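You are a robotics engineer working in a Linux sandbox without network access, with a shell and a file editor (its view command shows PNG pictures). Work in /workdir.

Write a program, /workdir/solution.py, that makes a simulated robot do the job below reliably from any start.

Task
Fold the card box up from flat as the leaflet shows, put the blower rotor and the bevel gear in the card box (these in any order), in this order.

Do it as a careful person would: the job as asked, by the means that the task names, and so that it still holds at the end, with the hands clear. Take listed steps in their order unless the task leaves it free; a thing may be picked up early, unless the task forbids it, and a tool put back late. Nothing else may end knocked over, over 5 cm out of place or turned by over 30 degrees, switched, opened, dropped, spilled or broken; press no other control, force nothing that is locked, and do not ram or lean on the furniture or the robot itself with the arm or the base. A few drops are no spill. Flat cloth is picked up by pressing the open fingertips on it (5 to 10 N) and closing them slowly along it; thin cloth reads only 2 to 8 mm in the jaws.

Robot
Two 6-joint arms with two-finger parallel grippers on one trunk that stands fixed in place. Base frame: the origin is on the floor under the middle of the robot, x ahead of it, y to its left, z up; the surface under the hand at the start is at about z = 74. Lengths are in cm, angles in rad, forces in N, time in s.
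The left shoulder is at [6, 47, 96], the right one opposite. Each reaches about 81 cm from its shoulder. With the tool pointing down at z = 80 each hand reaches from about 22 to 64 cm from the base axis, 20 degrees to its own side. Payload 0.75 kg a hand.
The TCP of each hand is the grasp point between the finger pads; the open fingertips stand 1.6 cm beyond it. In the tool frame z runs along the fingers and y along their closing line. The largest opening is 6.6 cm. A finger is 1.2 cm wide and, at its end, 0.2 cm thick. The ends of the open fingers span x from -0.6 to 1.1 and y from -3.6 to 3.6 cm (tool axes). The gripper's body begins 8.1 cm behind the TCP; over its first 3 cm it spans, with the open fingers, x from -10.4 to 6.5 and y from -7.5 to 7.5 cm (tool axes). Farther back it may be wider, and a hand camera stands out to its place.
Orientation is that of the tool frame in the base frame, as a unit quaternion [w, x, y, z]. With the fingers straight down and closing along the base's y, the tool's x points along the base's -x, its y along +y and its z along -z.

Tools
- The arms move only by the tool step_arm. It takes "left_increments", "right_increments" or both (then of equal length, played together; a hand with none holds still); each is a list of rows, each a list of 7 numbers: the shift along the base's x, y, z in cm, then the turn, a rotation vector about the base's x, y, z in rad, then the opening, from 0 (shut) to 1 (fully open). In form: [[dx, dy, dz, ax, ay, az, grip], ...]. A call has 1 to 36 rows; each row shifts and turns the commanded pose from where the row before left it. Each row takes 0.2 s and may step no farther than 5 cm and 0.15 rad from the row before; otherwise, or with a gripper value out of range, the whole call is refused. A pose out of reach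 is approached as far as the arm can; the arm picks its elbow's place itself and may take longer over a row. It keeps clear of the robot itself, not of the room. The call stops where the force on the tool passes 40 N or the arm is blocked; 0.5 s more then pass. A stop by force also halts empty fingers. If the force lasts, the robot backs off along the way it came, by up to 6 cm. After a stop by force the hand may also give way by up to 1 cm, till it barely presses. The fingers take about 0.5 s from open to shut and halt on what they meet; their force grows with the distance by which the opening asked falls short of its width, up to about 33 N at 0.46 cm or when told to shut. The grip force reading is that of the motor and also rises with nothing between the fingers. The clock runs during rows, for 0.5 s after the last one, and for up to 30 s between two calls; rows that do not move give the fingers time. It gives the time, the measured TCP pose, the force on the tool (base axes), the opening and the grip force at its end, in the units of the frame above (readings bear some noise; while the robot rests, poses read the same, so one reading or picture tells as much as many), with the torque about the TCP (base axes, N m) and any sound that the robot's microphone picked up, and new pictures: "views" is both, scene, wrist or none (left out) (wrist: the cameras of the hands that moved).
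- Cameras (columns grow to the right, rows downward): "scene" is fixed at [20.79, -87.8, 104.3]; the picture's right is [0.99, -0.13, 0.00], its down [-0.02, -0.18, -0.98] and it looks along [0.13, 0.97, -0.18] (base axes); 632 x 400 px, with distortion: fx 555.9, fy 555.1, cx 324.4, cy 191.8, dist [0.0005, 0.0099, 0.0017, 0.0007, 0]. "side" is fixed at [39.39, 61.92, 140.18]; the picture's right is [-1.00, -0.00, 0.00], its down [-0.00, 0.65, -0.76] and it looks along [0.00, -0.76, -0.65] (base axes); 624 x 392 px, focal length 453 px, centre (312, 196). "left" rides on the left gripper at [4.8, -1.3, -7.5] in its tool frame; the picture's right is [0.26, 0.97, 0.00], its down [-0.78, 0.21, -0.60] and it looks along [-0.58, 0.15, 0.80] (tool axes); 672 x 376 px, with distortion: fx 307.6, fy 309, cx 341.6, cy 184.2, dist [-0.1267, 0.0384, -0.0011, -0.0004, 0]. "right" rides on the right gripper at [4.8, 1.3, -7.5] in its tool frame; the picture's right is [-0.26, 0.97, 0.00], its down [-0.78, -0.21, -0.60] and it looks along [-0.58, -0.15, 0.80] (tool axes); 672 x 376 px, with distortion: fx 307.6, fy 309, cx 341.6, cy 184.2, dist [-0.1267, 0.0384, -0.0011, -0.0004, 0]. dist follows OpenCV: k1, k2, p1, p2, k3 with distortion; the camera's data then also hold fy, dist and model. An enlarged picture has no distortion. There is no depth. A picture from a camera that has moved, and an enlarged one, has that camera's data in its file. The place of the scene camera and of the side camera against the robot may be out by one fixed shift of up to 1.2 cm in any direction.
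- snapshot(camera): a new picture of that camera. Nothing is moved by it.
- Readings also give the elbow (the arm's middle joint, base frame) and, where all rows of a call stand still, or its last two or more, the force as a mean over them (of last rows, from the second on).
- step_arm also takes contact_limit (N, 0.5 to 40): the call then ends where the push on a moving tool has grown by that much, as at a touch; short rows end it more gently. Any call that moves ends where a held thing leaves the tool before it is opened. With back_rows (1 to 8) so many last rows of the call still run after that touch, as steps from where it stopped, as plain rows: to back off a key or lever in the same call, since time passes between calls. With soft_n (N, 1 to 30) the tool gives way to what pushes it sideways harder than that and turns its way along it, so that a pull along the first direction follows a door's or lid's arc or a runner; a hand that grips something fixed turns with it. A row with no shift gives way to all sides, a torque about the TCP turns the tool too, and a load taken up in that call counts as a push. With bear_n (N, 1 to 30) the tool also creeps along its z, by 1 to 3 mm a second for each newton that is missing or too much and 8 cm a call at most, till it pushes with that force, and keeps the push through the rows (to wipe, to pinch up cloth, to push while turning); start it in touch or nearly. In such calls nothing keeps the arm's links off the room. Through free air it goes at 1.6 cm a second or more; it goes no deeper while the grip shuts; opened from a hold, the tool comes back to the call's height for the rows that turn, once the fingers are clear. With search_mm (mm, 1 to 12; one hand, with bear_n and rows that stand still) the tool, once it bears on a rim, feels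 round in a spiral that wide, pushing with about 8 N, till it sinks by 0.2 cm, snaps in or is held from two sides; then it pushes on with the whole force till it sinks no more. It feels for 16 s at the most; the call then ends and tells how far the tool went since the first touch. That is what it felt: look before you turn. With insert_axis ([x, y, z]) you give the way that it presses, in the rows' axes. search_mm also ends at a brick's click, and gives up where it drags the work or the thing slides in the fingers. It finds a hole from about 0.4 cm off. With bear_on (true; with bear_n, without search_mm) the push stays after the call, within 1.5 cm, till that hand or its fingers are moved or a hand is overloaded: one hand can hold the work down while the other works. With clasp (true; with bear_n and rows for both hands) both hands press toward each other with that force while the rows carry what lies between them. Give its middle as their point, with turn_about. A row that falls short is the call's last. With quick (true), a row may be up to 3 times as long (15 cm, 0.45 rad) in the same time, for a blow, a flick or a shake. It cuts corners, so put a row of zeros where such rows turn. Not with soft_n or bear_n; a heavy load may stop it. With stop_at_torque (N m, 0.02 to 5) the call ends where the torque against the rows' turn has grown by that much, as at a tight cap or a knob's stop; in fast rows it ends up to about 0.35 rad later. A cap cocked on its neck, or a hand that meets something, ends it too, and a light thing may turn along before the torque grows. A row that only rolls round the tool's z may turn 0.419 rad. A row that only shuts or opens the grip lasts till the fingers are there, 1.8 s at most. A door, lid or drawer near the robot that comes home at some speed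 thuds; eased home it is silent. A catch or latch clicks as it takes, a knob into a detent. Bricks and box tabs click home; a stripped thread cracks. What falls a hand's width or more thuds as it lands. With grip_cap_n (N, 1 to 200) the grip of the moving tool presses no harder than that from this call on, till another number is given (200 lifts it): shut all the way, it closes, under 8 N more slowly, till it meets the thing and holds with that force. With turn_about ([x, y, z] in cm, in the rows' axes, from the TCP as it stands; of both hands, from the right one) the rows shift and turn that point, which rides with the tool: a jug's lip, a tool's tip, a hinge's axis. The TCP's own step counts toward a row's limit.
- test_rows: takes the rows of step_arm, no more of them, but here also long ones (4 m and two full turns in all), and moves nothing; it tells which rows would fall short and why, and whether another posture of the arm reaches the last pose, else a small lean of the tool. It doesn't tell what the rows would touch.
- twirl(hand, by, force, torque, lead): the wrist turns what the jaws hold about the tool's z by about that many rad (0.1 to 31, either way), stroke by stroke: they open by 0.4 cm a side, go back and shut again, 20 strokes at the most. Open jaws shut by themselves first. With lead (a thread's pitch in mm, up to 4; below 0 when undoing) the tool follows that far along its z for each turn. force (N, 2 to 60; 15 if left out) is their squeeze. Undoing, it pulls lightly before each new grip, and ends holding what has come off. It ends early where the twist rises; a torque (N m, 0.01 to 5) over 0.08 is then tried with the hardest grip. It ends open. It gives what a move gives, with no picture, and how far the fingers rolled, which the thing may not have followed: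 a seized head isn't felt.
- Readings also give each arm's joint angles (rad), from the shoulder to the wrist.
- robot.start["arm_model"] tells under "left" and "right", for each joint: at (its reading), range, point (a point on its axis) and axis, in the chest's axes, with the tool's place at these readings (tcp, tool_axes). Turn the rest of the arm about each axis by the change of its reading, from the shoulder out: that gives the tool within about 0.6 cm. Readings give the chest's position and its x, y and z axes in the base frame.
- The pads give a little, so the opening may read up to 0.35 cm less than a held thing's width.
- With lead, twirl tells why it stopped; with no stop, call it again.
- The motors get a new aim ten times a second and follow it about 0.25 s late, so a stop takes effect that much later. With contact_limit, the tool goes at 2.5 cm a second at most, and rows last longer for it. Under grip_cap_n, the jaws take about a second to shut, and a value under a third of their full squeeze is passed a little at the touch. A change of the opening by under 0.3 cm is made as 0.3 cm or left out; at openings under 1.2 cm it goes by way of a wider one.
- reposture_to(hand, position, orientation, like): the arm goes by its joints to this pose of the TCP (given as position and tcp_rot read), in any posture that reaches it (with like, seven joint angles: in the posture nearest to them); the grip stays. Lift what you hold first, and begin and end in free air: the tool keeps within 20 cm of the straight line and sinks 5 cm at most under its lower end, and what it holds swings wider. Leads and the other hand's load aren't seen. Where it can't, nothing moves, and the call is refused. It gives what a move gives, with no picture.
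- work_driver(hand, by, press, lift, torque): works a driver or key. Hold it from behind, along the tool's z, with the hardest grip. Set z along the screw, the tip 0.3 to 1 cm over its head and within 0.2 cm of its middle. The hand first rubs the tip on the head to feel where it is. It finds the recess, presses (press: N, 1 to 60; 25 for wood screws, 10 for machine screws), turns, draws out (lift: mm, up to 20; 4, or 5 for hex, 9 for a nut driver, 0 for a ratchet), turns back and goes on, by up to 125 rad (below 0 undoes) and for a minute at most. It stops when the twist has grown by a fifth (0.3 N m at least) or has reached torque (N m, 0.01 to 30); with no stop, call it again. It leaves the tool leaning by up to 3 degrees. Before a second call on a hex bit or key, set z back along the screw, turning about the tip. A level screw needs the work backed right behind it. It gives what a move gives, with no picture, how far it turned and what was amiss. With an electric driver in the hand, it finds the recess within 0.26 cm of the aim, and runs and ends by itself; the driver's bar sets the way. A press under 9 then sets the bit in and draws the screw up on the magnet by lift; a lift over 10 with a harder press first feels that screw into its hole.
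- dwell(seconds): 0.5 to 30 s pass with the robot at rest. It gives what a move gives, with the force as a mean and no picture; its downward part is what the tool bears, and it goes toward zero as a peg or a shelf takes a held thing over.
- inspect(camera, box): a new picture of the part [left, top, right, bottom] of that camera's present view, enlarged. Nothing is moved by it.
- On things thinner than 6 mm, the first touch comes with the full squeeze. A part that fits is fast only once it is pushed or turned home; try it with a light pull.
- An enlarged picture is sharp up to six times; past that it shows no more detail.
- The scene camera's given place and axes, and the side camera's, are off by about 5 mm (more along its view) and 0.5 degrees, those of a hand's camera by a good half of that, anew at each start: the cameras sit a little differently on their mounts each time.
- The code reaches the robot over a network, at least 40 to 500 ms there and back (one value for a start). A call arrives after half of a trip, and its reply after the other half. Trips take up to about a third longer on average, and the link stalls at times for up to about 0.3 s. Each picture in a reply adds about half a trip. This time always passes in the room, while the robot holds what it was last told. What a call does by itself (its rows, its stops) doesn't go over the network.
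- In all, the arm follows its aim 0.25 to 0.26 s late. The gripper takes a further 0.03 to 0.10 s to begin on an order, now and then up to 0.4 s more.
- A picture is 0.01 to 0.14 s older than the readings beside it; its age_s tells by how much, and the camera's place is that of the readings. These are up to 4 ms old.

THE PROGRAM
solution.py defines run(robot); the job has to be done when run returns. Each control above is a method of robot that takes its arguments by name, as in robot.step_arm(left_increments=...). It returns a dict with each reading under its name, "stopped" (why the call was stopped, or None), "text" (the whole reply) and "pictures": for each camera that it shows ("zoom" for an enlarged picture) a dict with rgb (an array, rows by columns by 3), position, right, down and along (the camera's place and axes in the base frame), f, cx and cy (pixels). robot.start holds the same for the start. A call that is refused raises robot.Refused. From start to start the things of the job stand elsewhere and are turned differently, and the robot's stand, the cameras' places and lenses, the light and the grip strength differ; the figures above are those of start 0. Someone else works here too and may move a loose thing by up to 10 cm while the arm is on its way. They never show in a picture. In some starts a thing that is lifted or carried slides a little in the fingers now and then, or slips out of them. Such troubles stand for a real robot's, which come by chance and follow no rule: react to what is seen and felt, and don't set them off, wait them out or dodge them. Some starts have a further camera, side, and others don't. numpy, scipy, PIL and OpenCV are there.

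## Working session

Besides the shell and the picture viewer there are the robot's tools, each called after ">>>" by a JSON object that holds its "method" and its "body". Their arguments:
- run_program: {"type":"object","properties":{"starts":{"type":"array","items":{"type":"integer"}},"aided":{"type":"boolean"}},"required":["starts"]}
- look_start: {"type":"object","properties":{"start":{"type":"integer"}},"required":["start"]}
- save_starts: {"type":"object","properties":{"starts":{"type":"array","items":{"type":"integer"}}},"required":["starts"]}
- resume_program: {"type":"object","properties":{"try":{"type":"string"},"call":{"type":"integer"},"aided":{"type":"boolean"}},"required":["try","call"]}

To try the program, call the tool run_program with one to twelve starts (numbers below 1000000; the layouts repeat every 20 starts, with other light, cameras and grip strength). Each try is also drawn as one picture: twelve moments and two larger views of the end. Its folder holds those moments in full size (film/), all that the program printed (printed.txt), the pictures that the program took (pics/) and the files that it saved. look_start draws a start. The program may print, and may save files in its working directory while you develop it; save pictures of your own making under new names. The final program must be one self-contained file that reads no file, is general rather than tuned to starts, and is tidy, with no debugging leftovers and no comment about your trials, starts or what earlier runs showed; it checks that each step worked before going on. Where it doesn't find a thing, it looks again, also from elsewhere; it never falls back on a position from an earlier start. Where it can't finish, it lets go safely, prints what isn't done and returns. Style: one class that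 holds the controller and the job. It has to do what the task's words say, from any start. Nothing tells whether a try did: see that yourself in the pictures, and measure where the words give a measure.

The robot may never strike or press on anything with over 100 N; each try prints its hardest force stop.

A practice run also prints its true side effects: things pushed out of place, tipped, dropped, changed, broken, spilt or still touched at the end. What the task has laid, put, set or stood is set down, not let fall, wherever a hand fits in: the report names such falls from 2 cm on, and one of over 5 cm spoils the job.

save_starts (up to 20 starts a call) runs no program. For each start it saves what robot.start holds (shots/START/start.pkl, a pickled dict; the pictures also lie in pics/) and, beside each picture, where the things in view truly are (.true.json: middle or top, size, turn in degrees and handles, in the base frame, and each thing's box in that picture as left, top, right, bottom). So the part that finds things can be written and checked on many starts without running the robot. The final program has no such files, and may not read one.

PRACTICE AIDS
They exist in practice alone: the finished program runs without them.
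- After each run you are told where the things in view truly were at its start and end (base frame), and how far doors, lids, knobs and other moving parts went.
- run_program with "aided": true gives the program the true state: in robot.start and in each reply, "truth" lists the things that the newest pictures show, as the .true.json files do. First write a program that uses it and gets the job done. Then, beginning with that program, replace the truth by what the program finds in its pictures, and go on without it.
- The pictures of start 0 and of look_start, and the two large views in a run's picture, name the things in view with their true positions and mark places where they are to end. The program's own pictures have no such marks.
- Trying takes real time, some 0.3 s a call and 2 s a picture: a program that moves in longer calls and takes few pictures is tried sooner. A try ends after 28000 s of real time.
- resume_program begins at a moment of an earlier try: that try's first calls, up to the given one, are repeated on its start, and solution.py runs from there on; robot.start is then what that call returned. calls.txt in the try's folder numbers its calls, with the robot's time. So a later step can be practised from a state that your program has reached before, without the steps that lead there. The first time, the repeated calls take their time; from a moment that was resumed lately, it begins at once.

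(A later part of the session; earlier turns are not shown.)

>>> {"method": "run_program", "body": {"starts": [1,2,4,5,8,9,10,11], "aided": true}}

```text
start 1: the program ran to its end; ended at 622 s after 390 calls; force stops 0; side effects: none; picture: runs/080_start1/film.png
truly, at the start (base frame, cm): card box middle [38.7, 23.0, 74.1], turned -101.0 degrees; blower rotor middle [25.9, -7.7, 75.7], turned -149.0 degrees; card box inside top [39.1, 22.9, 74.3], turned -101.0 degrees; bevel gear middle [30.0, -14.5, 75.6], turned -149.0 degrees; card box right inner wall middle [34.8, 2.4, 74.1], turned to 0.0 degrees (shut 90.0, open 0.0); order tray middle [28.0, -11.1, 74.6], turned -149.0 degrees; card box right wall top middle [35.4, 5.8, 74.1], turned to 0.0 degrees (shut 90.0, open 0.0); card box right outer wall middle [36.1, 9.2, 74.1], turned to 0.0 degrees (shut 90.0, open 0.0); card box right back ear middle [45.7, 7.9, 74.1], turned to 0.0 degrees (shut 90.0, open 0.0); card box left outer wall middle [41.4, 36.7, 74.1], turned to 0.0 degrees (shut 90.0, open 0.0); card box left wall top middle [42.1, 40.1, 74.1], turned to 0.0 degrees (shut 90.0, open 0.0); card box right front ear middle [26.7, 11.6, 74.1], turned to 0.0 degrees (shut 90.0, open 0.0); card box left front ear middle [31.8, 38.0, 74.1], turned to 0.0 degrees (shut 90.0, open 0.0); card box left inner wall middle [42.7, 43.5, 74.1], turned to 0.0 degrees (shut 90.0, open 0.0); card box left back ear middle [50.8, 34.4, 74.1], turned to 0.0 degrees (shut 90.0, open 0.0); card box front wall middle [29.1, 24.8, 74.1], turned to 0.0 degrees (shut 90.0, open 0.0)
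truly, at the end (base frame, cm): card box middle [32.1, 10.3, 74.1], turned -91.0 degrees; blower rotor middle [32.4, 12.2, 75.6], turned 122.0 degrees; card box inside top [32.5, 10.2, 74.3], turned -91.0 degrees; bevel gear middle [32.1, 6.5, 75.5], turned 123.0 degrees; card box left wall top middle [32.2, 20.8, 80.5], turned to 89.4 degrees (shut 90.0, open 0.0); card box left front ear middle [28.4, 20.8, 77.4], turned to 89.5 degrees (shut 90.0, open 0.0); card box left outer wall middle [32.3, 21.1, 77.3], turned to 89.5 degrees (shut 90.0, open 0.0); card box left inner wall middle [32.2, 20.4, 77.4], turned to 89.9 degrees (shut 90.0, open 0.0); card box left back ear middle [36.0, 20.7, 77.2], turned to 89.6 degrees (shut 90.0, open 0.0); card box front wall middle [25.2, 10.3, 77.3], turned to 86.1 degrees (shut 90.0, open 0.0); order tray middle [28.0, -12.1, 74.6], turned -150.0 degrees; card box back wall middle [38.8, 10.2, 77.3], turned to 88.6 degrees (shut 90.0, open 0.0); folded teal t-shirt middle [52.2, -25.0, 79.2], turned -90.0 degrees; card box right wall top middle [31.9, -0.3, 80.5], turned to 88.5 degrees (shut 90.0, open 0.0); folded teal t-shirt middle [53.3, -25.1, 77.1], turned -89.0 degrees; folded teal t-shirt middle [52.5, -24.8, 75.0], turned -91.0 degrees
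truly, parts that move: card box right inner wall turns from 90 (shut) to 0 (open) degrees: 0 at the start, -0.5 to 107.2 on the way, 90.8 at the end; card box right wall top turns from 90 (shut) to 0 (open) degrees: 0 at the start, -0.5 to 99.3 on the way, 88.5 at the end; card box right outer wall turns from 90 (shut) to 0 (open) degrees: 0 at the start, -1 to 90.4 on the way, 89.5 at the end; card box right back ear turns from 90 (shut) to 0 (open) degrees: 0 at the start, -21.5 to 143.7 on the way, 89.6 at the end; card box left outer wall turns from 90 (shut) to 0 (open) degrees: 0 at the start, -0.2 to 90.4 on the way, 89.5 at the end; card box left wall top turns from 90 (shut) to 0 (open) degrees: 0 at the start, 0 to 99.9 on the way, 89.4 at the end; card box right front ear turns from 90 (shut) to 0 (open) degrees: 0 at the start, -21.5 to 150 on the way, 89.5 at the end; card box left front ear turns from 90 (shut) to 0 (open) degrees: 0 at the start, -21.5 to 149.6 on the way, 89.5 at the end
The box is folded and both parts are in it.

start 2: the program ran to its end; ended at 624 s after 339 calls; force stops 0; side effects: none; picture: runs/080_start2/film.png
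truly, at the start (base frame, cm): card box middle [41.0, 17.5, 74.1], turned -110.0 degrees; blower rotor middle [34.1, -12.5, 75.7], turned -86.0 degrees; card box inside top [41.3, 17.3, 74.3], turned -110.0 degrees; bevel gear middle [42.1, -11.8, 75.6], turned -86.0 degrees; card box front wall middle [31.7, 20.8, 74.1], turned to 0.0 degrees (shut 90.0, open 0.0); card box right inner wall middle [33.8, -2.2, 74.1], turned to 0.0 degrees (shut 90.0, open 0.0); card box left front ear middle [36.5, 33.4, 74.1], turned to 0.0 degrees (shut 90.0, open 0.0); card box right wall top middle [35.0, 1.0, 74.1], turned to 0.0 degrees (shut 90.0, open 0.0); card box left outer wall middle [45.8, 30.6, 74.1], turned to 0.0 degrees (shut 90.0, open 0.0); order tray middle [38.1, -12.2, 74.6], turned -86.0 degrees; card box back wall middle [50.2, 14.1, 74.1], turned to 0.0 degrees (shut 90.0, open 0.0); card box right front ear middle [27.3, 8.1, 74.1], turned to 0.0 degrees (shut 90.0, open 0.0); card box right outer wall middle [36.2, 4.3, 74.1], turned to 0.0 degrees (shut 90.0, open 0.0); card box left wall top middle [46.9, 33.9, 74.1], turned to 0.0 degrees (shut 90.0, open 0.0); card box left back ear middle [54.7, 26.8, 74.1], turned to 0.0 degrees (shut 90.0, open 0.0); card box left inner wall middle [48.1, 37.1, 74.1], turned to 0.0 degrees (shut 90.0, open 0.0)
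truly, at the end (base frame, cm): card box middle [32.2, 6.9, 74.1], turned -89.0 degrees; blower rotor middle [32.0, 8.5, 75.6], turned -84.0 degrees; card box inside top [32.6, 6.9, 74.3], turned -89.0 degrees; bevel gear middle [32.0, 3.0, 75.5], turned -89.0 degrees; card box left wall top middle [32.1, 17.4, 80.5], turned to 87.1 degrees (shut 90.0, open 0.0); card box left outer wall middle [32.1, 17.8, 77.3], turned to 89.5 degrees (shut 90.0, open 0.0); card box left front ear middle [28.2, 17.4, 77.4], turned to 89.5 degrees (shut 90.0, open 0.0); card box left inner wall middle [32.1, 17.0, 77.4], turned to 92.2 degrees (shut 90.0, open 0.0); card box left back ear middle [35.8, 17.5, 77.2], turned to 89.6 degrees (shut 90.0, open 0.0); card box right wall top middle [32.3, -3.6, 80.5], turned to 87.9 degrees (shut 90.0, open 0.0); card box front wall middle [25.3, 6.8, 77.3], turned to 86.1 degrees (shut 90.0, open 0.0); order tray middle [40.2, -12.0, 74.6], turned -85.0 degrees; card box back wall middle [38.9, 7.0, 77.3], turned to 88.7 degrees (shut 90.0, open 0.0); card box right outer wall middle [32.3, -4.0, 77.3], turned to 89.5 degrees (shut 90.0, open 0.0); card box right front ear middle [28.4, -3.7, 77.4], turned to 89.5 degrees (shut 90.0, open 0.0); card box right inner wall middle [32.3, -3.2, 77.4], turned to 91.4 degrees (shut 90.0, open 0.0)
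truly, parts that move: card box front wall turns from 90 (shut) to 0 (open) degrees: 0 at the start, 0 to 143.5 on the way, 86.1 at the end; card box right inner wall turns from 90 (shut) to 0 (open) degrees: 0 at the start, 0 to 110 on the way, 91.4 at the end; card box left front ear turns from 90 (shut) to 0 (open) degrees: 0 at the start, -20 to 145.3 on the way, 89.5 at the end; card box right wall top turns from 90 (shut) to 0 (open) degrees: 0 at the start, 0 to 98.3 on the way, 87.9 at the end; card box left outer wall turns from 90 (shut) to 0 (open) degrees: 0 at the start, -0.2 to 90.4 on the way, 89.5 at the end; card box back wall turns from 90 (shut) to 0 (open) degrees: 0 at the start, 0 to 140.7 on the way, 88.7 at the end; card box right front ear turns from 90 (shut) to 0 (open) degrees: 0 at the start, -20 to 149.5 on the way, 89.5 at the end; card box right outer wall turns from 90 (shut) to 0 (open) degrees: 0 at the start, 0 to 90.5 on the way, 89.5 at the end
The box is folded and both parts are in it.

start 4: the program ran to its end; ended at 672 s after 372 calls; force stops 0; side effects: om box back is still touched; picture: runs/080_start4/film.png
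truly, at the start (base frame, cm): card box middle [30.8, 16.9, 74.1], turned -103.0 degrees; blower rotor middle [26.4, -15.2, 75.7], turned -105.0 degrees; card box inside top [31.1, 16.8, 74.3], turned -103.0 degrees; bevel gear middle [34.2, -17.4, 75.6], turned -105.0 degrees; box leaflet middle [61.3, 18.8, 87.3], turned -105.0 degrees; card box left back ear middle [43.3, 27.8, 74.1], turned to 0.0 degrees (shut 90.0, open 0.0); card box back wall middle [40.3, 14.6, 74.1], turned to 0.0 degrees (shut 90.0, open 0.0); card box left outer wall middle [34.0, 30.5, 74.1], turned to 0.0 degrees (shut 90.0, open 0.0); card box left wall top middle [34.8, 33.9, 74.1], turned to 0.0 degrees (shut 90.0, open 0.0); card box left inner wall middle [35.5, 37.3, 74.1], turned to 0.0 degrees (shut 90.0, open 0.0); card box left front ear middle [24.4, 32.2, 74.1], turned to 0.0 degrees (shut 90.0, open 0.0); card box right inner wall middle [26.0, -3.5, 74.1], turned to 0.0 degrees (shut 90.0, open 0.0); card box front wall middle [21.2, 19.1, 74.1], turned to 0.0 degrees (shut 90.0, open 0.0); card box right back ear middle [37.1, 1.5, 74.1], turned to 0.0 degrees (shut 90.0, open 0.0); card box right wall top middle [26.8, -0.1, 74.1], turned to 0.0 degrees (shut 90.0, open 0.0); card box right outer wall middle [27.6, 3.3, 74.1], turned to 0.0 degrees (shut 90.0, open 0.0)
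truly, at the end (base frame, cm): card box middle [33.8, 9.4, 74.2], turned -98.0 degrees; blower rotor middle [26.4, -15.2, 75.7], turned -105.0 degrees; card box inside top [34.2, 9.3, 74.3], turned -98.0 degrees; bevel gear middle [34.2, -17.4, 75.6], turned -105.0 degrees; card box back wall middle [40.5, 8.4, 77.3], turned to 88.9 degrees (shut 90.0, open 0.0); card box left back ear middle [39.0, 19.4, 77.2], turned to 86.4 degrees (shut 90.0, open 0.0); card box left front ear middle [31.2, 20.4, 77.6], turned to 87.9 degrees (shut 90.0, open 0.0); card box left outer wall middle [35.8, 23.2, 74.2], turned to 0.3 degrees (shut 90.0, open 0.0); card box front wall middle [26.7, 10.4, 77.3], turned to 80.4 degrees (shut 90.0, open 0.0); card box right back ear middle [36.0, -1.6, 77.2], turned to 89.1 degrees (shut 90.0, open 0.0); card box right front ear middle [28.2, -0.2, 77.6], turned to 93.8 degrees (shut 90.0, open 0.0); card box left wall top middle [36.3, 26.7, 74.2], turned to 0.1 degrees (shut 90.0, open 0.0); card box right inner wall middle [31.5, -7.2, 79.1], turned to 40.4 degrees (shut 90.0, open 0.0); card box right outer wall middle [31.9, -4.4, 74.8], turned to 11.8 degrees (shut 90.0, open 0.0); card box left inner wall middle [36.8, 30.1, 74.2], turned to -0.1 degrees (shut 90.0, open 0.0); card box right wall top middle [31.4, -7.6, 75.7], turned to 48.6 degrees (shut 90.0, open 0.0)
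truly, parts that move: card box left back ear turns from 90 (shut) to 0 (open) degrees: 0 at the start, -27.2 to 146 on the way, 86.4 at the end; card box back wall turns from 90 (shut) to 0 (open) degrees: 0 at the start, 0 to 146.2 on the way, 88.9 at the end; card box left outer wall turns from 90 (shut) to 0 (open) degrees: 0 at the start, 0 to 0.6 on the way, 0.3 at the end; card box left wall top turns from 90 (shut) to 0 (open) degrees: 0 at the start, 0 to 0.2 on the way, 0.1 at the end; card box left inner wall turns from 90 (shut) to 0 (open) degrees: 0 at the start, -0.1 to 0 on the way, -0.1 at the end; card box left front ear turns from 90 (shut) to 0 (open) degrees: 0 at the start, -1.2 to 148.6 on the way, 87.9 at the end; card box right inner wall turns from 90 (shut) to 0 (open) degrees: 0 at the start, 0 to 118.6 on the way, 40.4 at the end; card box front wall turns from 90 (shut) to 0 (open) degrees: 0 at the start, 0 to 134.8 on the way, 80.4 at the end

start 5: the program ran to its end; ended at 543 s after 341 calls; force stops 0; side effects: none; picture: runs/080_start5/film.png
truly, at the start (base frame, cm): card box middle [42.6, 13.8, 74.1], turned -64.0 degrees; blower rotor middle [39.5, -24.9, 75.7], turned -79.0 degrees; card box inside top [43.0, 14.0, 74.3], turned -64.0 degrees; bevel gear middle [47.4, -23.4, 75.6], turned -79.0 degrees; order tray middle [43.5, -24.1, 74.6], turned -79.0 degrees; card box front wall middle [33.8, 9.4, 74.1], turned to 0.0 degrees (shut 90.0, open 0.0); card box left front ear middle [28.0, 21.6, 74.1], turned to 0.0 degrees (shut 90.0, open 0.0); card box left outer wall middle [36.4, 26.3, 74.1], turned to 0.0 degrees (shut 90.0, open 0.0); card box left wall top middle [34.9, 29.5, 74.1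], turned to 0.0 degrees (shut 90.0, open 0.0); card box right front ear middle [39.9, -2.6, 74.1], turned to 0.0 degrees (shut 90.0, open 0.0); card box back wall middle [51.4, 18.1, 74.1], turned to 0.0 degrees (shut 90.0, open 0.0); card box left inner wall middle [33.4, 32.6, 74.1], turned to 0.0 degrees (shut 90.0, open 0.0); card box right outer wall middle [48.8, 1.2, 74.1], turned to 0.0 degrees (shut 90.0, open 0.0); card box right inner wall middle [51.8, -5.0, 74.1], turned to 0.0 degrees (shut 90.0, open 0.0); card box left back ear middle [45.3, 30.1, 74.1], turned to 0.0 degrees (shut 90.0, open 0.0); card box right wall top middle [50.3, -1.9, 74.1], turned to 0.0 degrees (shut 90.0, open 0.0)
truly, at the end (base frame, cm): card box middle [32.5, 6.1, 74.1], turned -93.0 degrees; blower rotor middle [31.9, 7.9, 75.6], turned -80.0 degrees; card box inside top [32.9, 6.1, 74.3], turned -93.0 degrees; bevel gear middle [31.5, 2.1, 75.5], turned -80.0 degrees; card box left wall top middle [33.1, 16.6, 80.5], turned to 86.5 degrees (shut 90.0, open 0.0); card box left front ear middle [29.2, 16.8, 77.4], turned to 89.5 degrees (shut 90.0, open 0.0); card box left outer wall middle [33.1, 16.9, 77.3], turned to 89.5 degrees (shut 90.0, open 0.0); card box left inner wall middle [33.0, 16.2, 77.4], turned to 92.8 degrees (shut 90.0, open 0.0); card box left back ear middle [36.8, 16.4, 77.3], turned to 89.6 degrees (shut 90.0, open 0.0); order tray middle [42.0, -24.0, 74.6], turned -79.0 degrees; card box right wall top middle [31.9, -4.4, 80.5], turned to 86.2 degrees (shut 90.0, open 0.0); card box front wall middle [25.6, 6.5, 77.3], turned to 86.0 degrees (shut 90.0, open 0.0); card box right outer wall middle [31.8, -4.8, 77.3], turned to 89.5 degrees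 (shut 90.0, open 0.0); card box back wall middle [39.2, 5.7, 77.3], turned to 88.1 degrees (shut 90.0, open 0.0); card box right back ear middle [35.6, -4.6, 77.3], turned to 89.6 degrees (shut 90.0, open 0.0); card box right inner wall middle [31.9, -4.0, 77.4], turned to 93.1 degrees (shut 90.0, open 0.0)
truly, parts that move: card box front wall turns from 90 (shut) to 0 (open) degrees: 0 at the start, 0 to 141.1 on the way, 86 at the end; card box left front ear turns from 90 (shut) to 0 (open) degrees: 0 at the start, -12.9 to 148.1 on the way, 89.5 at the end; card box left outer wall turns from 90 (shut) to 0 (open) degrees: 0 at the start, 0 to 90.4 on the way, 89.5 at the end; card box left wall top turns from 90 (shut) to 0 (open) degrees: 0 at the start, 0 to 99 on the way, 86.5 at the end; card box right front ear turns from 90 (shut) to 0 (open) degrees: 0 at the start, -12.9 to 155 on the way, 89.5 at the end; card box back wall turns from 90 (shut) to 0 (open) degrees: 0 at the start, 0 to 146.4 on the way, 88.1 at the end; card box left inner wall turns from 90 (shut) to 0 (open) degrees: 0 at the start, 0 to 106.8 on the way, 92.8 at the end; card box right outer wall turns from 90 (shut) to 0 (open) degrees: 0 at the start, 0 to 90.5 on the way, 89.5 at the end
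The box is folded and both parts are in it.

start 8: the program ran to its end; ended at 453 s after 269 calls; force stops 0; side effects: none; picture: runs/080_start8/film.png
truly, at the start (base frame, cm): card box middle [28.0, 8.8, 74.1], turned -107.0 degrees; blower rotor middle [26.7, -22.7, 75.7], turned -97.0 degrees; card box inside top [28.3, 8.7, 74.3], turned -107.0 degrees; bevel gear middle [34.6, -23.7, 75.6], turned -97.0 degrees; card box back wall middle [37.4, 6.0, 74.1], turned to 0.0 degrees (shut 90.0, open 0.0); card box left back ear middle [41.1, 18.9, 74.1], turned to 0.0 degrees (shut 90.0, open 0.0); card box left outer wall middle [32.0, 22.2, 74.1], turned to 0.0 degrees (shut 90.0, open 0.0); card box left wall top middle [33.0, 25.5, 74.1], turned to 0.0 degrees (shut 90.0, open 0.0); order tray middle [30.7, -23.2, 74.6], turned -97.0 degrees; card box front wall middle [18.6, 11.6, 74.1], turned to 0.0 degrees (shut 90.0, open 0.0); card box right back ear middle [33.4, -6.9, 74.1], turned to 0.0 degrees (shut 90.0, open 0.0); card box left front ear middle [22.6, 24.5, 74.1], turned to 0.0 degrees (shut 90.0, open 0.0); card box left inner wall middle [34.0, 28.8, 74.1], turned to 0.0 degrees (shut 90.0, open 0.0); card box right inner wall middle [22.0, -11.3, 74.1], turned to 0.0 degrees (shut 90.0, open 0.0); card box right outer wall middle [23.9, -4.6, 74.1], turned to 0.0 degrees (shut 90.0, open 0.0); card box right wall top middle [22.9, -8.0, 74.1], turned to 0.0 degrees (shut 90.0, open 0.0)
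truly, at the end (base frame, cm): card box middle [31.6, 16.4, 74.1], turned -90.0 degrees; blower rotor middle [26.7, -22.7, 75.7], turned -97.0 degrees; card box inside top [32.0, 16.4, 74.3], turned -90.0 degrees; bevel gear middle [34.6, -23.7, 75.6], turned -97.0 degrees; card box right front ear middle [27.7, 6.0, 77.5], turned to 91.7 degrees (shut 90.0, open 0.0); card box right back ear middle [35.6, 6.0, 77.4], turned to 92.1 degrees (shut 90.0, open 0.0); card box front wall middle [24.7, 16.4, 77.3], turned to 84.4 degrees (shut 90.0, open 0.0); order tray middle [30.7, -23.2, 74.6], turned -97.0 degrees; card box right outer wall middle [31.7, 2.4, 74.2], turned to 0.7 degrees (shut 90.0, open 0.0); card box right wall top middle [31.7, -1.1, 74.2], turned to -0.2 degrees (shut 90.0, open 0.0); card box back wall middle [38.5, 16.4, 77.3], turned to 85.3 degrees (shut 90.0, open 0.0); card box right inner wall middle [31.7, -4.5, 74.3], turned to -0.3 degrees (shut 90.0, open 0.0); card box left front ear middle [27.6, 27.0, 77.5], turned to 87.2 degrees (shut 90.0, open 0.0); card box left back ear middle [35.5, 27.0, 77.4], turned to 87.2 degrees (shut 90.0, open 0.0); folded teal t-shirt middle [52.2, -40.0, 79.2], turned -90.0 degrees; folded teal t-shirt middle [53.3, -40.1, 77.1], turned -89.0 degrees
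truly, parts that move: card box back wall turns from 90 (shut) to 0 (open) degrees: 0 at the start, 0 to 142.4 on the way, 85.3 at the end; card box left back ear turns from 90 (shut) to 0 (open) degrees: 0 at the start, -16.7 to 147.1 on the way, 87.2 at the end; card box left outer wall turns from 90 (shut) to 0 (open) degrees: 0 at the start, -0.2 to 0.6 on the way, 0.3 at the end; card box left wall top turns from 90 (shut) to 0 (open) degrees: 0 at the start, 0 to 0.2 on the way, 0.1 at the end; card box front wall turns from 90 (shut) to 0 (open) degrees: 0 at the start, 0 to 142.1 on the way, 84.4 at the end; card box right back ear turns from 90 (shut) to 0 (open) degrees: 0 at the start, -16.7 to 154.7 on the way, 92.1 at the end; card box left front ear turns from 90 (shut) to 0 (open) degrees: 0 at the start, -15 to 147 on the way, 87.2 at the end; card box left inner wall turns from 90 (shut) to 0 (open) degrees: 0 at the start, -0.1 to 0 on the way, -0 at the end

start 9: the program ran to its end; ended at 530 s after 266 calls; force stops 0; side effects: none; picture: runs/080_start9/film.png
truly, at the start (base frame, cm): card box middle [34.0, 18.8, 74.1], turned -67.0 degrees; blower rotor middle [38.0, -21.7, 75.7], turned -68.0 degrees; card box inside top [34.4, 19.0, 74.3], turned -67.0 degrees; bevel gear middle [45.4, -18.6, 75.6], turned -68.0 degrees; card box back wall middle [43.0, 22.7, 74.1], turned to 0.0 degrees (shut 90.0, open 0.0); card box right outer wall middle [39.4, 6.0, 74.1], turned to 0.0 degrees (shut 90.0, open 0.0); card box right back ear middle [48.2, 10.2, 74.1], turned to 0.0 degrees (shut 90.0, open 0.0); card box front wall middle [24.9, 15.0, 74.1], turned to 0.0 degrees (shut 90.0, open 0.0); card box right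 wall top middle [40.8, 2.7, 74.1], turned to 0.0 degrees (shut 90.0, open 0.0); order tray middle [41.7, -20.1, 74.6], turned -68.0 degrees; card box right front ear middle [30.3, 2.7, 74.1], turned to 0.0 degrees (shut 90.0, open 0.0); card box right inner wall middle [42.1, -0.4, 74.1], turned to 0.0 degrees (shut 90.0, open 0.0); card box left outer wall middle [28.5, 31.7, 74.1], turned to 0.0 degrees (shut 90.0, open 0.0); card box left back ear middle [37.6, 35.0, 74.1], turned to 0.0 degrees (shut 90.0, open 0.0); card box left wall top middle [27.2, 35.0, 74.1], turned to 0.0 degrees (shut 90.0, open 0.0); card box left front ear middle [19.8, 27.5, 74.1], turned to 0.0 degrees (shut 90.0, open 0.0)
truly, at the end (base frame, cm): card box middle [31.4, 16.8, 74.1], turned -91.0 degrees; blower rotor middle [38.0, -21.7, 75.7], turned -68.0 degrees; card box inside top [31.8, 16.8, 74.3], turned -91.0 degrees; bevel gear middle [45.4, -18.6, 75.6], turned -68.0 degrees; card box right front ear middle [27.1, 6.3, 77.6], turned to 88.5 degrees (shut 90.0, open 0.0); card box right back ear middle [35.0, 6.3, 77.3], turned to 92.3 degrees (shut 90.0, open 0.0); card box right outer wall middle [31.1, 2.8, 74.2], turned to 0.7 degrees (shut 90.0, open 0.0); card box right wall top middle [31.0, -0.7, 74.2], turned to -0.2 degrees (shut 90.0, open 0.0); card box front wall middle [24.3, 16.9, 77.3], turned to 82.1 degrees (shut 90.0, open 0.0); card box right inner wall middle [30.9, -4.1, 74.2], turned to -0.3 degrees (shut 90.0, open 0.0); card box back wall middle [38.2, 16.6, 77.3], turned to 86.7 degrees (shut 90.0, open 0.0); order tray middle [41.7, -20.1, 74.6], turned -68.0 degrees; card box left front ear middle [27.5, 27.2, 77.6], turned to 91.9 degrees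 (shut 90.0, open 0.0); card box left back ear middle [35.4, 27.2, 77.3], turned to 90.0 degrees (shut 90.0, open 0.0); folded teal t-shirt middle [57.2, -35.0, 79.2], turned -90.0 degrees; folded teal t-shirt middle [58.3, -35.1, 77.1], turned -89.0 degrees
truly, parts that move: card box back wall turns from 90 (shut) to 0 (open) degrees: 0 at the start, 0 to 144.8 on the way, 86.7 at the end; card box right outer wall turns from 90 (shut) to 0 (open) degrees: 0 at the start, -9.8 to 3 on the way, 0.7 at the end; card box right back ear turns from 90 (shut) to 0 (open) degrees: 0 at the start, -23.2 to 154.9 on the way, 92.3 at the end; card box front wall turns from 90 (shut) to 0 (open) degrees: 0 at the start, 0 to 138.3 on the way, 82.1 at the end; card box right wall top turns from 90 (shut) to 0 (open) degrees: 0 at the start, -2.5 to 0.4 on the way, -0.2 at the end; card box right front ear turns from 90 (shut) to 0 (open) degrees: 0 at the start, -7.1 to 148.9 on the way, 88.5 at the end; card box right inner wall turns from 90 (shut) to 0 (open) degrees: 0 at the start, -1.8 to 0 on the way, -0.3 at the end; card box left outer wall turns from 90 (shut) to 0 (open) degrees: 0 at the start, 0 to 0.2 on the way, 0 at the end

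start 10: the program ran to its end; ended at 500 s after 265 calls; force stops 0; side effects: none; picture: runs/080_start10/film.png
truly, at the start (base frame, cm): card box middle [35.0, 14.2, 74.1], turned -90.0 degrees; blower rotor middle [31.6, -16.5, 75.7], turned -112.0 degrees; card box inside top [35.4, 14.2, 74.3], turned -90.0 degrees; bevel gear middle [39.0, -19.6, 75.6], turned -112.0 degrees; card box left back ear middle [44.8, 27.6, 74.1], turned to 0.0 degrees (shut 90.0, open 0.0); card box left outer wall middle [35.1, 28.2, 74.1], turned to 0.0 degrees (shut 90.0, open 0.0); card box left wall top middle [35.1, 31.7, 74.1], turned to 0.0 degrees (shut 90.0, open 0.0); card box back wall middle [44.9, 14.2, 74.1], turned to 0.0 degrees (shut 90.0, open 0.0); card box left inner wall middle [35.1, 35.1, 74.1], turned to 0.0 degrees (shut 90.0, open 0.0); card box right inner wall middle [35.0, -6.7, 74.1], turned to 0.0 degrees (shut 90.0, open 0.0); order tray middle [35.3, -18.0, 74.6], turned -112.0 degrees; card box right wall top middle [35.0, -3.3, 74.1], turned to 0.0 degrees (shut 90.0, open 0.0); card box right outer wall middle [35.0, 0.2, 74.1], turned to 0.0 degrees (shut 90.0, open 0.0); card box left front ear middle [25.4, 27.7, 74.1], turned to 0.0 degrees (shut 90.0, open 0.0); card box right front ear middle [25.3, 0.7, 74.1], turned to 0.0 degrees (shut 90.0, open 0.0); card box right back ear middle [44.7, 0.7, 74.1], turned to 0.0 degrees (shut 90.0, open 0.0)
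truly, at the end (base frame, cm): card box middle [31.6, 16.2, 74.1], turned -91.0 degrees; blower rotor middle [31.6, -16.5, 75.7], turned -112.0 degrees; card box inside top [32.0, 16.2, 74.3], turned -91.0 degrees; bevel gear middle [39.0, -19.6, 75.6], turned -112.0 degrees; card box right front ear middle [27.4, 5.9, 77.5], turned to 92.0 degrees (shut 90.0, open 0.0); card box right back ear middle [35.3, 5.8, 77.4], turned to 91.0 degrees (shut 90.0, open 0.0); card box right outer wall middle [31.4, 2.2, 74.2], turned to 0.6 degrees (shut 90.0, open 0.0); card box front wall middle [24.6, 16.3, 77.3], turned to 83.9 degrees (shut 90.0, open 0.0); card box right wall top middle [31.3, -1.2, 74.2], turned to -0.1 degrees (shut 90.0, open 0.0); card box right inner wall middle [31.3, -4.7, 74.2], turned to -0.2 degrees (shut 90.0, open 0.0); card box back wall middle [38.4, 16.1, 77.3], turned to 86.0 degrees (shut 90.0, open 0.0); order tray middle [35.3, -18.0, 74.6], turned -112.0 degrees; card box left front ear middle [27.7, 26.9, 77.5], turned to 87.4 degrees (shut 90.0, open 0.0); card box left back ear middle [35.6, 26.8, 77.4], turned to 86.9 degrees (shut 90.0, open 0.0); folded teal t-shirt middle [57.2, -35.0, 79.2], turned -90.0 degrees; card box left outer wall middle [31.8, 30.2, 74.2], turned to 0.2 degrees (shut 90.0, open 0.0)
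truly, parts that move: card box left back ear turns from 90 (shut) to 0 (open) degrees: 0 at the start, -19.7 to 146.4 on the way, 86.9 at the end; card box left outer wall turns from 90 (shut) to 0 (open) degrees: 0 at the start, 0 to 0.4 on the way, 0.2 at the end; card box left wall top turns from 90 (shut) to 0 (open) degrees: 0 at the start, 0 to 0.2 on the way, 0.1 at the end; card box back wall turns from 90 (shut) to 0 (open) degrees: 0 at the start, 0 to 143.5 on the way, 86 at the end; card box left inner wall turns from 90 (shut) to 0 (open) degrees: 0 at the start, 0 to 0 on the way, -0 at the end; card box right inner wall turns from 90 (shut) to 0 (open) degrees: 0 at the start, -2 to 0 on the way, -0.2 at the end; card box right wall top turns from 90 (shut) to 0 (open) degrees: 0 at the start, -3 to 0.3 on the way, -0.1 at the end; card box right outer wall turns from 90 (shut) to 0 (open) degrees: 0 at the start, -10.5 to 3.3 on the way, 0.6 at the end

start 11: the program ran to its end; ended at 697 s after 360 calls; force stops 0; side effects: none; picture: runs/080_start11/film.png
truly, at the start (base frame, cm): card box middle [40.7, 1.1, 74.1], turned -102.0 degrees; blower rotor middle [32.9, -31.3, 75.7], turned -168.0 degrees; card box inside top [41.1, 1.0, 74.3], turned -102.0 degrees; bevel gear middle [34.7, -39.1, 75.6], turned -168.0 degrees; folded teal t-shirt middle [57.2, -45.0, 79.2], turned -90.0 degrees; folded teal t-shirt middle [58.3, -45.1, 77.1], turned -89.0 degrees; order tray middle [33.8, -35.2, 74.6], turned -168.0 degrees; folded teal t-shirt middle [57.5, -44.7, 75.0], turned -91.0 degrees; card box front wall middle [31.1, 3.1, 74.1], turned to 0.0 degrees (shut 90.0, open 0.0); card box right front ear middle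 [28.4, -10.1, 74.1], turned to 0.0 degrees (shut 90.0, open 0.0); card box right outer wall middle [37.8, -12.6, 74.1], turned to 0.0 degrees (shut 90.0, open 0.0); card box right inner wall middle [36.3, -19.4, 74.1], turned to 0.0 degrees (shut 90.0, open 0.0); card box left front ear middle [34.1, 16.3, 74.1], turned to 0.0 degrees (shut 90.0, open 0.0); card box right wall top middle [37.1, -16.0, 74.1], turned to 0.0 degrees (shut 90.0, open 0.0); card box left outer wall middle [43.7, 14.7, 74.1], turned to 0.0 degrees (shut 90.0, open 0.0); card box back wall middle [50.3, -1.0, 74.1], turned to 0.0 degrees (shut 90.0, open 0.0)
truly, at the end (base frame, cm): card box middle [32.1, 6.8, 74.1], turned -91.0 degrees; blower rotor middle [32.9, -31.3, 75.7], turned -168.0 degrees; card box inside top [32.5, 6.8, 74.3], turned -91.0 degrees; bevel gear middle [34.7, -39.1, 75.6], turned -168.0 degrees; card box left front ear middle [28.4, 17.7, 77.4], turned to 83.9 degrees (shut 90.0, open 0.0); card box left back ear middle [35.9, 17.5, 77.2], turned to 84.8 degrees (shut 90.0, open 0.0); card box left wall top middle [32.4, 23.8, 76.8], turned to 0.5 degrees (shut 90.0, open 0.0); card box left outer wall middle [32.3, 20.6, 75.4], turned to 23.2 degrees (shut 90.0, open 0.0); card box left inner wall middle [32.4, 26.9, 78.2], turned to 0.7 degrees (shut 90.0, open 0.0); card box back wall middle [38.7, 6.7, 77.3], turned to 89.7 degrees (shut 90.0, open 0.0); card box front wall middle [25.2, 7.0, 77.3], turned to 85.8 degrees (shut 90.0, open 0.0); card box right wall top middle [31.9, -3.7, 80.5], turned to 88.2 degrees (shut 90.0, open 0.0); card box right inner wall middle [31.9, -3.3, 77.4], turned to 91.2 degrees (shut 90.0, open 0.0); card box right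 front ear middle [28.0, -3.6, 77.4], turned to 89.5 degrees (shut 90.0, open 0.0); card box right outer wall middle [31.9, -4.0, 77.3], turned to 89.5 degrees (shut 90.0, open 0.0); card box right back ear middle [35.5, -3.8, 77.2], turned to 89.6 degrees (shut 90.0, open 0.0)
truly, parts that move: card box front wall turns from 90 (shut) to 0 (open) degrees: 0 at the start, 0 to 143.7 on the way, 85.8 at the end; card box right front ear turns from 90 (shut) to 0 (open) degrees: 0 at the start, -20.5 to 142 on the way, 89.5 at the end; card box right outer wall turns from 90 (shut) to 0 (open) degrees: 0 at the start, 0 to 90.4 on the way, 89.5 at the end; card box right inner wall turns from 90 (shut) to 0 (open) degrees: 0 at the start, 0 to 109.4 on the way, 91.2 at the end; card box left front ear turns from 90 (shut) to 0 (open) degrees: 0 at the start, -20.5 to 141.7 on the way, 83.9 at the end; card box right wall top turns from 90 (shut) to 0 (open) degrees: 0 at the start, 0 to 97 on the way, 88.2 at the end; card box left outer wall turns from 90 (shut) to 0 (open) degrees: 0 at the start, -0.2 to 51 on the way, 23.2 at the end; card box back wall turns from 90 (shut) to 0 (open) degrees: 0 at the start, 0 to 144.3 on the way, 89.7 at the end
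```

```bash
cd /workdir; for s in 1 2 4 5 8 9 10 11; do echo "== $s"; grep ^STEP runs/080_start$s/log.txt | awk '{printf "%s%s ",$3,($4=="call"?"":$4 ($5=="call"?"":$5))}'; echo; grep -E "FAILED|^stop|Error|  #" runs/080_start$s/log.txt | cut -c1-150; done
```

```text
== 1
survey slide_blank survey open_wall1 raise_wall1 straighten39.0 open_wall-1 straighten39.0 raise_wall-1 straighten39.0 straighten39.0 raise_wall-1 fold_ear-11 fold_ear11 fold_ear-1-1 fold_ear1-1 square_walls-1 crease_flap-1 roll_flap-1 crease_flap1 roll_flap1 pick_partblowerrotor place_partblowerrotor pick_partbevelgear place_partbevelgear 
  # ['heard: click, click']
  # ['heard: click, click']
== 2
survey slide_blank survey open_wall1 raise_wall1 straighten39.0 open_wall-1 raise_wall-1 fold_ear-11 fold_ear11 fold_ear-1-1 fold_ear1-1 square_walls-1 crease_flap-1 roll_flap-1 crease_flap1 roll_flap1 pick_partblowerrotor place_partblowerrotor pick_partbevelgear place_partbevelgear 
  # ['heard: click, click']
  # ['heard: click, click']
== 4
survey slide_blank survey open_wall1 raise_wall1 straighten39.0 open_wall-1 open_wall-1 raise_wall-1 fold_ear-11 fold_ear11 fold_ear-1-1 fold_ear1-1 square_walls-1 crease_flap-1 roll_flap-1 square_walls-1 roll_flap-1 square_walls-1 roll_flap-1 square_walls-1 roll_flap-1 square_walls-1 
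stop
== 5
survey slide_blank survey open_wall1 raise_wall1 straighten39.0 open_wall-1 open_wall-1 raise_wall-1 fold_ear-11 fold_ear11 fold_ear-1-1 fold_ear1-1 square_walls-1 crease_flap-1 roll_flap-1 crease_flap1 roll_flap1 pick_partblowerrotor place_partblowerrotor pick_partbevelgear place_partbevelgear 
  # ['heard: click, click']
  # ['heard: click, click']
== 8
survey slide_blank survey open_wall1 raise_wall1 straighten39.0 open_wall-1 raise_wall-1 fold_ear-11 fold_ear11 fold_ear-1-1 fold_ear1-1 square_walls-1 crease_flap-1 survey judge survey judge survey judge survey judge survey judge 
FAILED RuntimeError('the finger did not get under the flap') ['crease_flap:1080'] F84 B87 rf92 lf87 rb92 lb87 Ro1 box[31.6 16.4  0. ] t0
  # ['right hand out of reach, approached as far as the arm can: row 12 (row 12: the arm would meet the other arm; short by 1.0 cm and 0.035 rad)']
FAILED RuntimeError('a pose was out of reach') ['judge:738', 'view_end:733', 'travel:680', 'move:648'] F84 B85 rf92 lf87 rb92 lb87 Ro1 box[31.6 16.4  
  # ['right hand out of reach, approached as far as the arm can: row 13 (row 13: the arm would meet the other arm; short by 2.5 cm and 0.105 rad)']
FAILED RuntimeError('a pose was out of reach') ['judge:738', 'view_end:733', 'travel:680', 'move:648'] F84 B85 rf92 lf87 rb92 lb87 Ro1 box[31.6 16.4  
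  # ['right hand out of reach, approached as far as the arm can: row 13 (row 13: the arm would meet the other arm; short by 1.8 cm and 0.087 rad)']
FAILED RuntimeError('a pose was out of reach') ['judge:738', 'view_end:733', 'travel:680', 'move:648'] F84 B85 rf92 lf87 rb92 lb87 Ro1 box[31.6 16.4  
  # ['right hand out of reach, approached as far as the arm can: row 13 (row 13: the arm would meet the other arm; short by 1.9 cm and 0.087 rad)']
FAILED RuntimeError('a pose was out of reach') ['judge:738', 'view_end:733', 'travel:680', 'move:648'] F84 B85 rf92 lf87 rb92 lb87 Ro1 box[31.6 16.4  
stop
== 9
survey slide_blank survey open_wall1 raise_wall1 straighten39.0 open_wall-1 raise_wall-1 fold_ear-11 fold_ear11 fold_ear-1-1 fold_ear1-1 square_walls-1 crease_flap-1 survey judge survey judge survey judge survey judge survey judge 
FAILED RuntimeError('the finger did not get under the flap') ['crease_flap:1080'] F82 B87 rf88 lf92 rb92 lb90 Ro1 box[31.4 16.8 -1. ] t0
  # ['right hand out of reach, approached as far as the arm can: row 12 (row 12: the arm would meet the other arm; short by 0.9 cm and 0.035 rad)']
FAILED RuntimeError('a pose was out of reach') ['judge:738', 'view_end:733', 'travel:680', 'move:648'] F82 B87 rf88 lf92 rb92 lb90 Ro1 box[31.4 16.8 -
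  # ['right hand out of reach, approached as far as the arm can: row 12 (row 12: the arm would meet the other arm; short by 0.9 cm and 0.035 rad)']
FAILED RuntimeError('a pose was out of reach') ['judge:738', 'view_end:733', 'travel:680', 'move:648'] F82 B87 rf88 lf92 rb92 lb90 Ro1 box[31.4 16.8 -
  # ['right hand out of reach, approached as far as the arm can: row 12 (row 12: the arm would meet the other arm; short by 0.6 cm and 0.035 rad)']
FAILED RuntimeError('a pose was out of reach') ['judge:738', 'view_end:733', 'travel:680', 'move:648'] F82 B87 rf88 lf92 rb92 lb90 Ro1 box[31.4 16.8 -
  # ['right hand out of reach, approached as far as the arm can: row 12 (row 12: the arm would meet the other arm; short by 0.9 cm and 0.035 rad)']
FAILED RuntimeError('a pose was out of reach') ['judge:738', 'view_end:733', 'travel:680', 'move:648'] F82 B87 rf88 lf92 rb92 lb90 Ro1 box[31.4 16.8 -
stop
== 10
survey slide_blank survey open_wall1 raise_wall1 straighten39.0 open_wall-1 raise_wall-1 fold_ear-11 fold_ear11 fold_ear-1-1 fold_ear1-1 square_walls-1 crease_flap-1 survey judge survey judge survey judge survey judge survey judge 
FAILED RuntimeError('the finger did not get under the flap') ['crease_flap:1080'] F84 B87 rf92 lf87 rb91 lb87 Ro1 box[31.6 16.3 -1. ] t0
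  # ['right hand out of reach, approached as far as the arm can: row 12 (row 12: the arm would meet the other arm; short by 1.7 cm and 0.07 rad)']
FAILED RuntimeError('a pose was out of reach') ['judge:738', 'view_end:733', 'travel:680', 'move:648'] F84 B86 rf92 lf87 rb91 lb87 Ro1 box[31.6 16.2 -
  # ['right hand out of reach, approached as far as the arm can: row 12 (row 12: the arm would meet the other arm; short by 0.9 cm and 0.035 rad)']
FAILED RuntimeError('a pose was out of reach') ['judge:738', 'view_end:733', 'travel:680', 'move:648'] F84 B86 rf92 lf87 rb91 lb87 Ro1 box[31.6 16.2 -
  # ['right hand out of reach, approached as far as the arm can: row 12 (row 12: the arm would meet the other arm; short by 1.0 cm and 0.052 rad)']
FAILED RuntimeError('a pose was out of reach') ['judge:738', 'view_end:733', 'travel:680', 'move:648'] F84 B86 rf92 lf87 rb91 lb87 Ro1 box[31.6 16.2 -
  # ['right hand out of reach, approached as far as the arm can: row 12 (row 12: the arm would meet the other arm; short by 1.2 cm and 0.052 rad)']
FAILED RuntimeError('a pose was out of reach') ['judge:738', 'view_end:733', 'travel:680', 'move:648'] F84 B86 rf92 lf87 rb91 lb87 Ro1 box[31.6 16.2 -
stop
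== 11
survey slide_blank survey open_wall1 raise_wall1 straighten39.0 open_wall-1 raise_wall-1 fold_ear-11 fold_ear11 fold_ear-1-1 fold_ear1-1 square_walls-1 crease_flap-1 roll_flap-1 crease_flap1 survey judge crease_flap1 survey judge crease_flap1 survey judge crease_flap1 survey judge crease_flap1 
  # ['heard: click, click']
FAILED RuntimeError('the finger did not get under the flap') ['crease_flap:1080'] F86 B90 rf90 lf84 rb90 lb86 Ro90 Rt88 Ri91 Lo45 Lt9 Li8 box[32.4  6.
FAILED RuntimeError('the finger did not get under the flap') ['crease_flap:1080'] F86 B90 rf90 lf84 rb90 lb87 Ro90 Rt88 Ri91 Lo48 Lt5 Li4 box[32.4  6.
FAILED RuntimeError('the finger did not get under the flap') ['crease_flap:1080'] F86 B90 rf90 lf84 rb90 lb87 Ro90 Rt88 Ri91 Lo49 Lt5 Li4 box[32.1  6.
FAILED RuntimeError('the finger did not get under the flap') ['crease_flap:1080'] F86 B90 rf90 lf84 rb90 lb87 Ro90 Rt88 Ri91 Lo51 Lt4 Li4 box[32.   6.
stop
```

```bash
cd /workdir; for s in 8 9 10 5 2; do echo == $s; awk '/^STEP [0-9]+ crease_flap -1/,/FAILED|^STEP [0-9]+ roll/' runs/080_start$s/log.txt | sed -E 's/rf[0-9]+ lf[0-9]+ rb[0-9]+ lb[0-9]+//' | cut -c1-200 | head -9; done
```

```text
== 8
STEP 14 crease_flap -1 call 218 t355 | F85 B89  Lo1 box[31.9 16.4  0. ] t0
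 carried t356 l [7.3 1.8 3.3] F [ 1. -1.  3.] op 0.2/33 | F85 B89  Lo1 box[31.9 16.4  0. ] t0
 look35 r 23+93/102 box [-1.1  1.2  1.1] dz -0.21 w [-0.8  2.7 -0.4] F86 B86 
 lifted t364 l [7.9 1.4 8.2] F [-1.  1. -3.] op 0.2/33 | F85 B70  Lo0 box[32.4 16.1  1. ] t18
   m[0.0 0.0 0.0] [-4 -6 3] [2.0 -18.1 4.3] H[0.0 0.1 0.1] [0 1 -4] [6.5 2.9 8.2] F84 B76  Ro-8 Rt-2 Ri-2 box[32.2 16.2  1. ] t12
   m[-0.0 0.3 0.2] [-1 -1 -3] [2.5 -16.7 7.0] H[-0.3 0.3 -0.0] [-1 3 16] [6.8 2.9 3.3] F84 B87  Ro1 box[31.6 16.4  0. ] t0
   m[-0.4 0.7 0.4] [-4 -4 -0] [2.0 -13.2 10.9] H[-0.3 0.3 -0.0] [-5 6 16] [6.8 2.9 3.3] F84 B87  Ro1 box[31.6 16.4  0. ] t0
 look36 r 14+104/37 23+107/39 box [-0.4 -0.1  2.8] dz -0.26 w [-0.4  2.5 -0.4] F86 B86  Ro-2
FAILED RuntimeError('the finger did not get under the flap') ['crease_flap:1080'] F84 B87  Ro1 box[31.6 16.4  0. ] t0
== 9
STEP 14 crease_flap -1 call 215 t415 | F83 B88  box[31.5 16.4 -1. ] t0
 carried t416 l [7.8 2.2 3.2] F [-0. -1.  3.] op 0.2/33 | F83 B88  box[31.5 16.4 -1. ] t0
 look35 r 17+106/99 box [-0.9  1.   1.1] dz -0.19 w [-0.6  3.  -2.4] F86 B86 
 lifted t425 l [8.5 1.6 8. ] F [-0.  1. -4.] op 0.2/33 | F82 B71  box[32.2 16.  -1. ] t17
   m[0.0 0.0 0.0] [-3 -6 3] [2.0 -18.1 4.0] H[0.1 0.1 0.1] [1 1 -3] [6.9 3.2 8.1] F82 B78  Ro-10 Rt-2 Ri-2 box[32.1 16.  -1. ] t10
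   m[-0.1 0.5 0.1] [3 2 -2] [2.5 -17.1 6.9] H[-0.3 0.7 -0.1] [-1 2 13] [7.2 3.2 3.2] F82 B87  Ro1 box[31.4 16.8 -1. ] t0
   m[-0.4 0.9 0.3] [-3 -5 0] [2.0 -13.6 10.7] H[-0.3 0.6 -0.1] [-1 4 12] [7.3 3.2 3.2] F82 B87  Ro1 box[31.4 16.8 -1. ] t0
 look36 r 15+63/41 31+82/32 box [-0.5  0.2  1.8] dz -0.17 w [ 0.7  3.  -2.4] F86 B86  Ro-2
FAILED RuntimeError('the finger did not get under the flap') ['crease_flap:1080'] F82 B87  Ro1 box[31.4 16.8 -1. ] t0
== 10
STEP 14 crease_flap -1 call 214 t392 | F84 B88  box[31.7 16.4 -1. ] t0
 carried t393 l [7.2 2.3 3.5] F [0. 0. 3.] op 0.2/33 | F84 B88  box[31.7 16.4 -1. ] t0
 look35 r 15+114/109 box [-0.9  1.1  1.4] dz -0.06 w [-0.1  2.7 -1.4] F86 B86  Ro1 Rt-1 Ri-1
 lifted t401 l [7.7 2.  8.3] F [-1.  1. -4.] op 0.2/33 | F84 B70  box[32.2 16.2 -1. ] t17
   m[0.0 0.0 0.0] [-2 -5 3] [2.0 -18.1 4.2] H[0.1 0.1 0.1] [2 1 -3] [6.5 3.5 8.4] F84 B78  Ro-10 Rt-3 Ri-2 box[32.1 16.2  0. ] t9
   m[-0.2 0.3 0.1] [-0 -1 -5] [2.5 -16.9 6.8] H[-0.3 0.4 0.0] [-2 4 13] [6.5 3.4 3.5] F84 B87  Ro1 box[31.5 16.5 -1. ] t0
   m[-0.4 0.8 0.4] [-2 -4 -0] [2.1 -13.1 10.9] H[-0.2 0.2 -0.0] [-1 4 13] [6.5 3.4 3.4] F84 B87  Ro1 box[31.6 16.3 -1. ] t0
 look36 r 11+115/35 17+120/38 box [-0.5 -0.1  3.5] dz -0.09 w [ 0.7  2.7 -1.5] F86 B86  Ro-2
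FAILED RuntimeError('the finger did not get under the flap') ['crease_flap:1080'] F84 B87  Ro1 box[31.6 16.3 -1. ] t0
== 5
STEP 15 crease_flap -1 call 216 t344 | F84 B88  Lo0 box[32.5 16.5 -7. ] t0
 carried t344 l [8.4 1.9 3.4] F [ 1. -0.  5.] op 0.2/33 | F84 B88  Lo0 box[32.5 16.5 -7. ] t0
 look36 r 15+97/96 box [-1.5  0.7  6.8] dz -0.46 w [-1.9 -4.8  7.5] F86 B86  Rt-1 Ri-1
 lifted t352 l [8.9 1.7 8.2] F [ 0.  0. -3.] op 0.2/33 | F84 B72  Lo0 box[33.  16.2 -6. ] t16
   m[0.0 0.0 0.0] [-5 -12 1] [3.0 -20.3 3.5] H[0.6 1.0 -0.0] [3 6 -3] [6.6 3.2 8.1] F84 B71  Lo0 box[33.6 17.4 -6. ] t17
   m[-0.4 0.9 0.4] [0 -1 -4] [3.1 -16.7 7.2] H[-0.2 0.6 -0.1] [1 3 14] [7.0 3.4 3.3] F84 B87  Ro28 Rt9 Ri8 box[32.5 16.8 -7. ] t0
   m[-0.6 1.3 0.8] [-4 -6 0] [2.4 -13.0 11.3] H[-0.1 0.5 -0.1] [-1 5 13] [7.0 3.5 3.3] F84 B87  Ro58 Rt7 Ri6 box[32.5 16.7 -7. ] t0
 look37 r 70+185/55 786+200/42 box [-0.1 -0.4  7.2] dz -0.74 w [-3.8 -3.8  7.8] F86 B86  Ro54 Rt10 Ri8
   m[-1.0 1.5 0.6] [4 6 -2] [1.4 -8.5 13.2] H[0.0 0.2 -0.1] [-5 7 6] [7.0 3.5 3.3] F84 B87  Ro85 Rt6 Ri5 box[32.7  9.2 -7. ] t0
== 2
STEP 14 crease_flap -1 call 214 t394 | F86 B88  Lo0 box[31.2 17.3 -1. ] t0
 carried t395 l [7.2 2.9 3.4] F [ 1. -1.  5.] op 0.2/33 | F86 B88  Lo0 box[31.2 17.3 -1. ] t0
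 look35 r 13+146/101 box [-0.4  0.3  0.5] dz -0.13 w [0.9 0.1 0. ] F86 B86  Ro1 Rt-1 Ri-1
 lifted t404 l [7.7 2.6 8.1] F [-0.  0. -4.] op 0.2/33 | F86 B69  Lo0 box[31.8 17.2  0. ] t19
   m[0.0 0.0 0.0] [-5 -10 1] [2.1 -20.0 3.7] H[0.3 0.5 0.0] [2 3 -3] [6.5 3.1 8.1] F85 B69  Ro3 Rt1 Ri1 Lo0 box[32.2 17.7 -1. ] t20
   m[-0.3 0.6 0.3] [1 -1 -4] [2.6 -17.4 7.1] H[-0.3 0.3 -0.1] [-1 3 13] [7.1 3.1 3.3] F85 B87  Ro27 Rt8 Ri7 box[31.  17.4 -1. ] t0
   m[-0.5 1.1 0.8] [-4 -6 0] [2.4 -13.8 11.3] H[-0.3 0.3 -0.1] [-3 7 16] [7.1 3.1 3.3] F85 B87  Ro54 Rt7 Ri6 box[31.  17.4 -1. ] t0
 look36 r 17+125/71 943+120/31 box [ 0.3  0.2 -0.6] dz -0.38 w [ 0.2 -0.3  0.2] F86 B86  Ro52 Rt9 Ri7
   m[-0.7 1.2 0.5] [4 5 -3] [1.8 -9.4 13.0] H[0.0 0.2 -0.0] [-4 6 8] [7.0 3.1 3.4] F85 B88  Ro80 Rt7 Ri6 box[31.4  9.7 -1. ] t0
```

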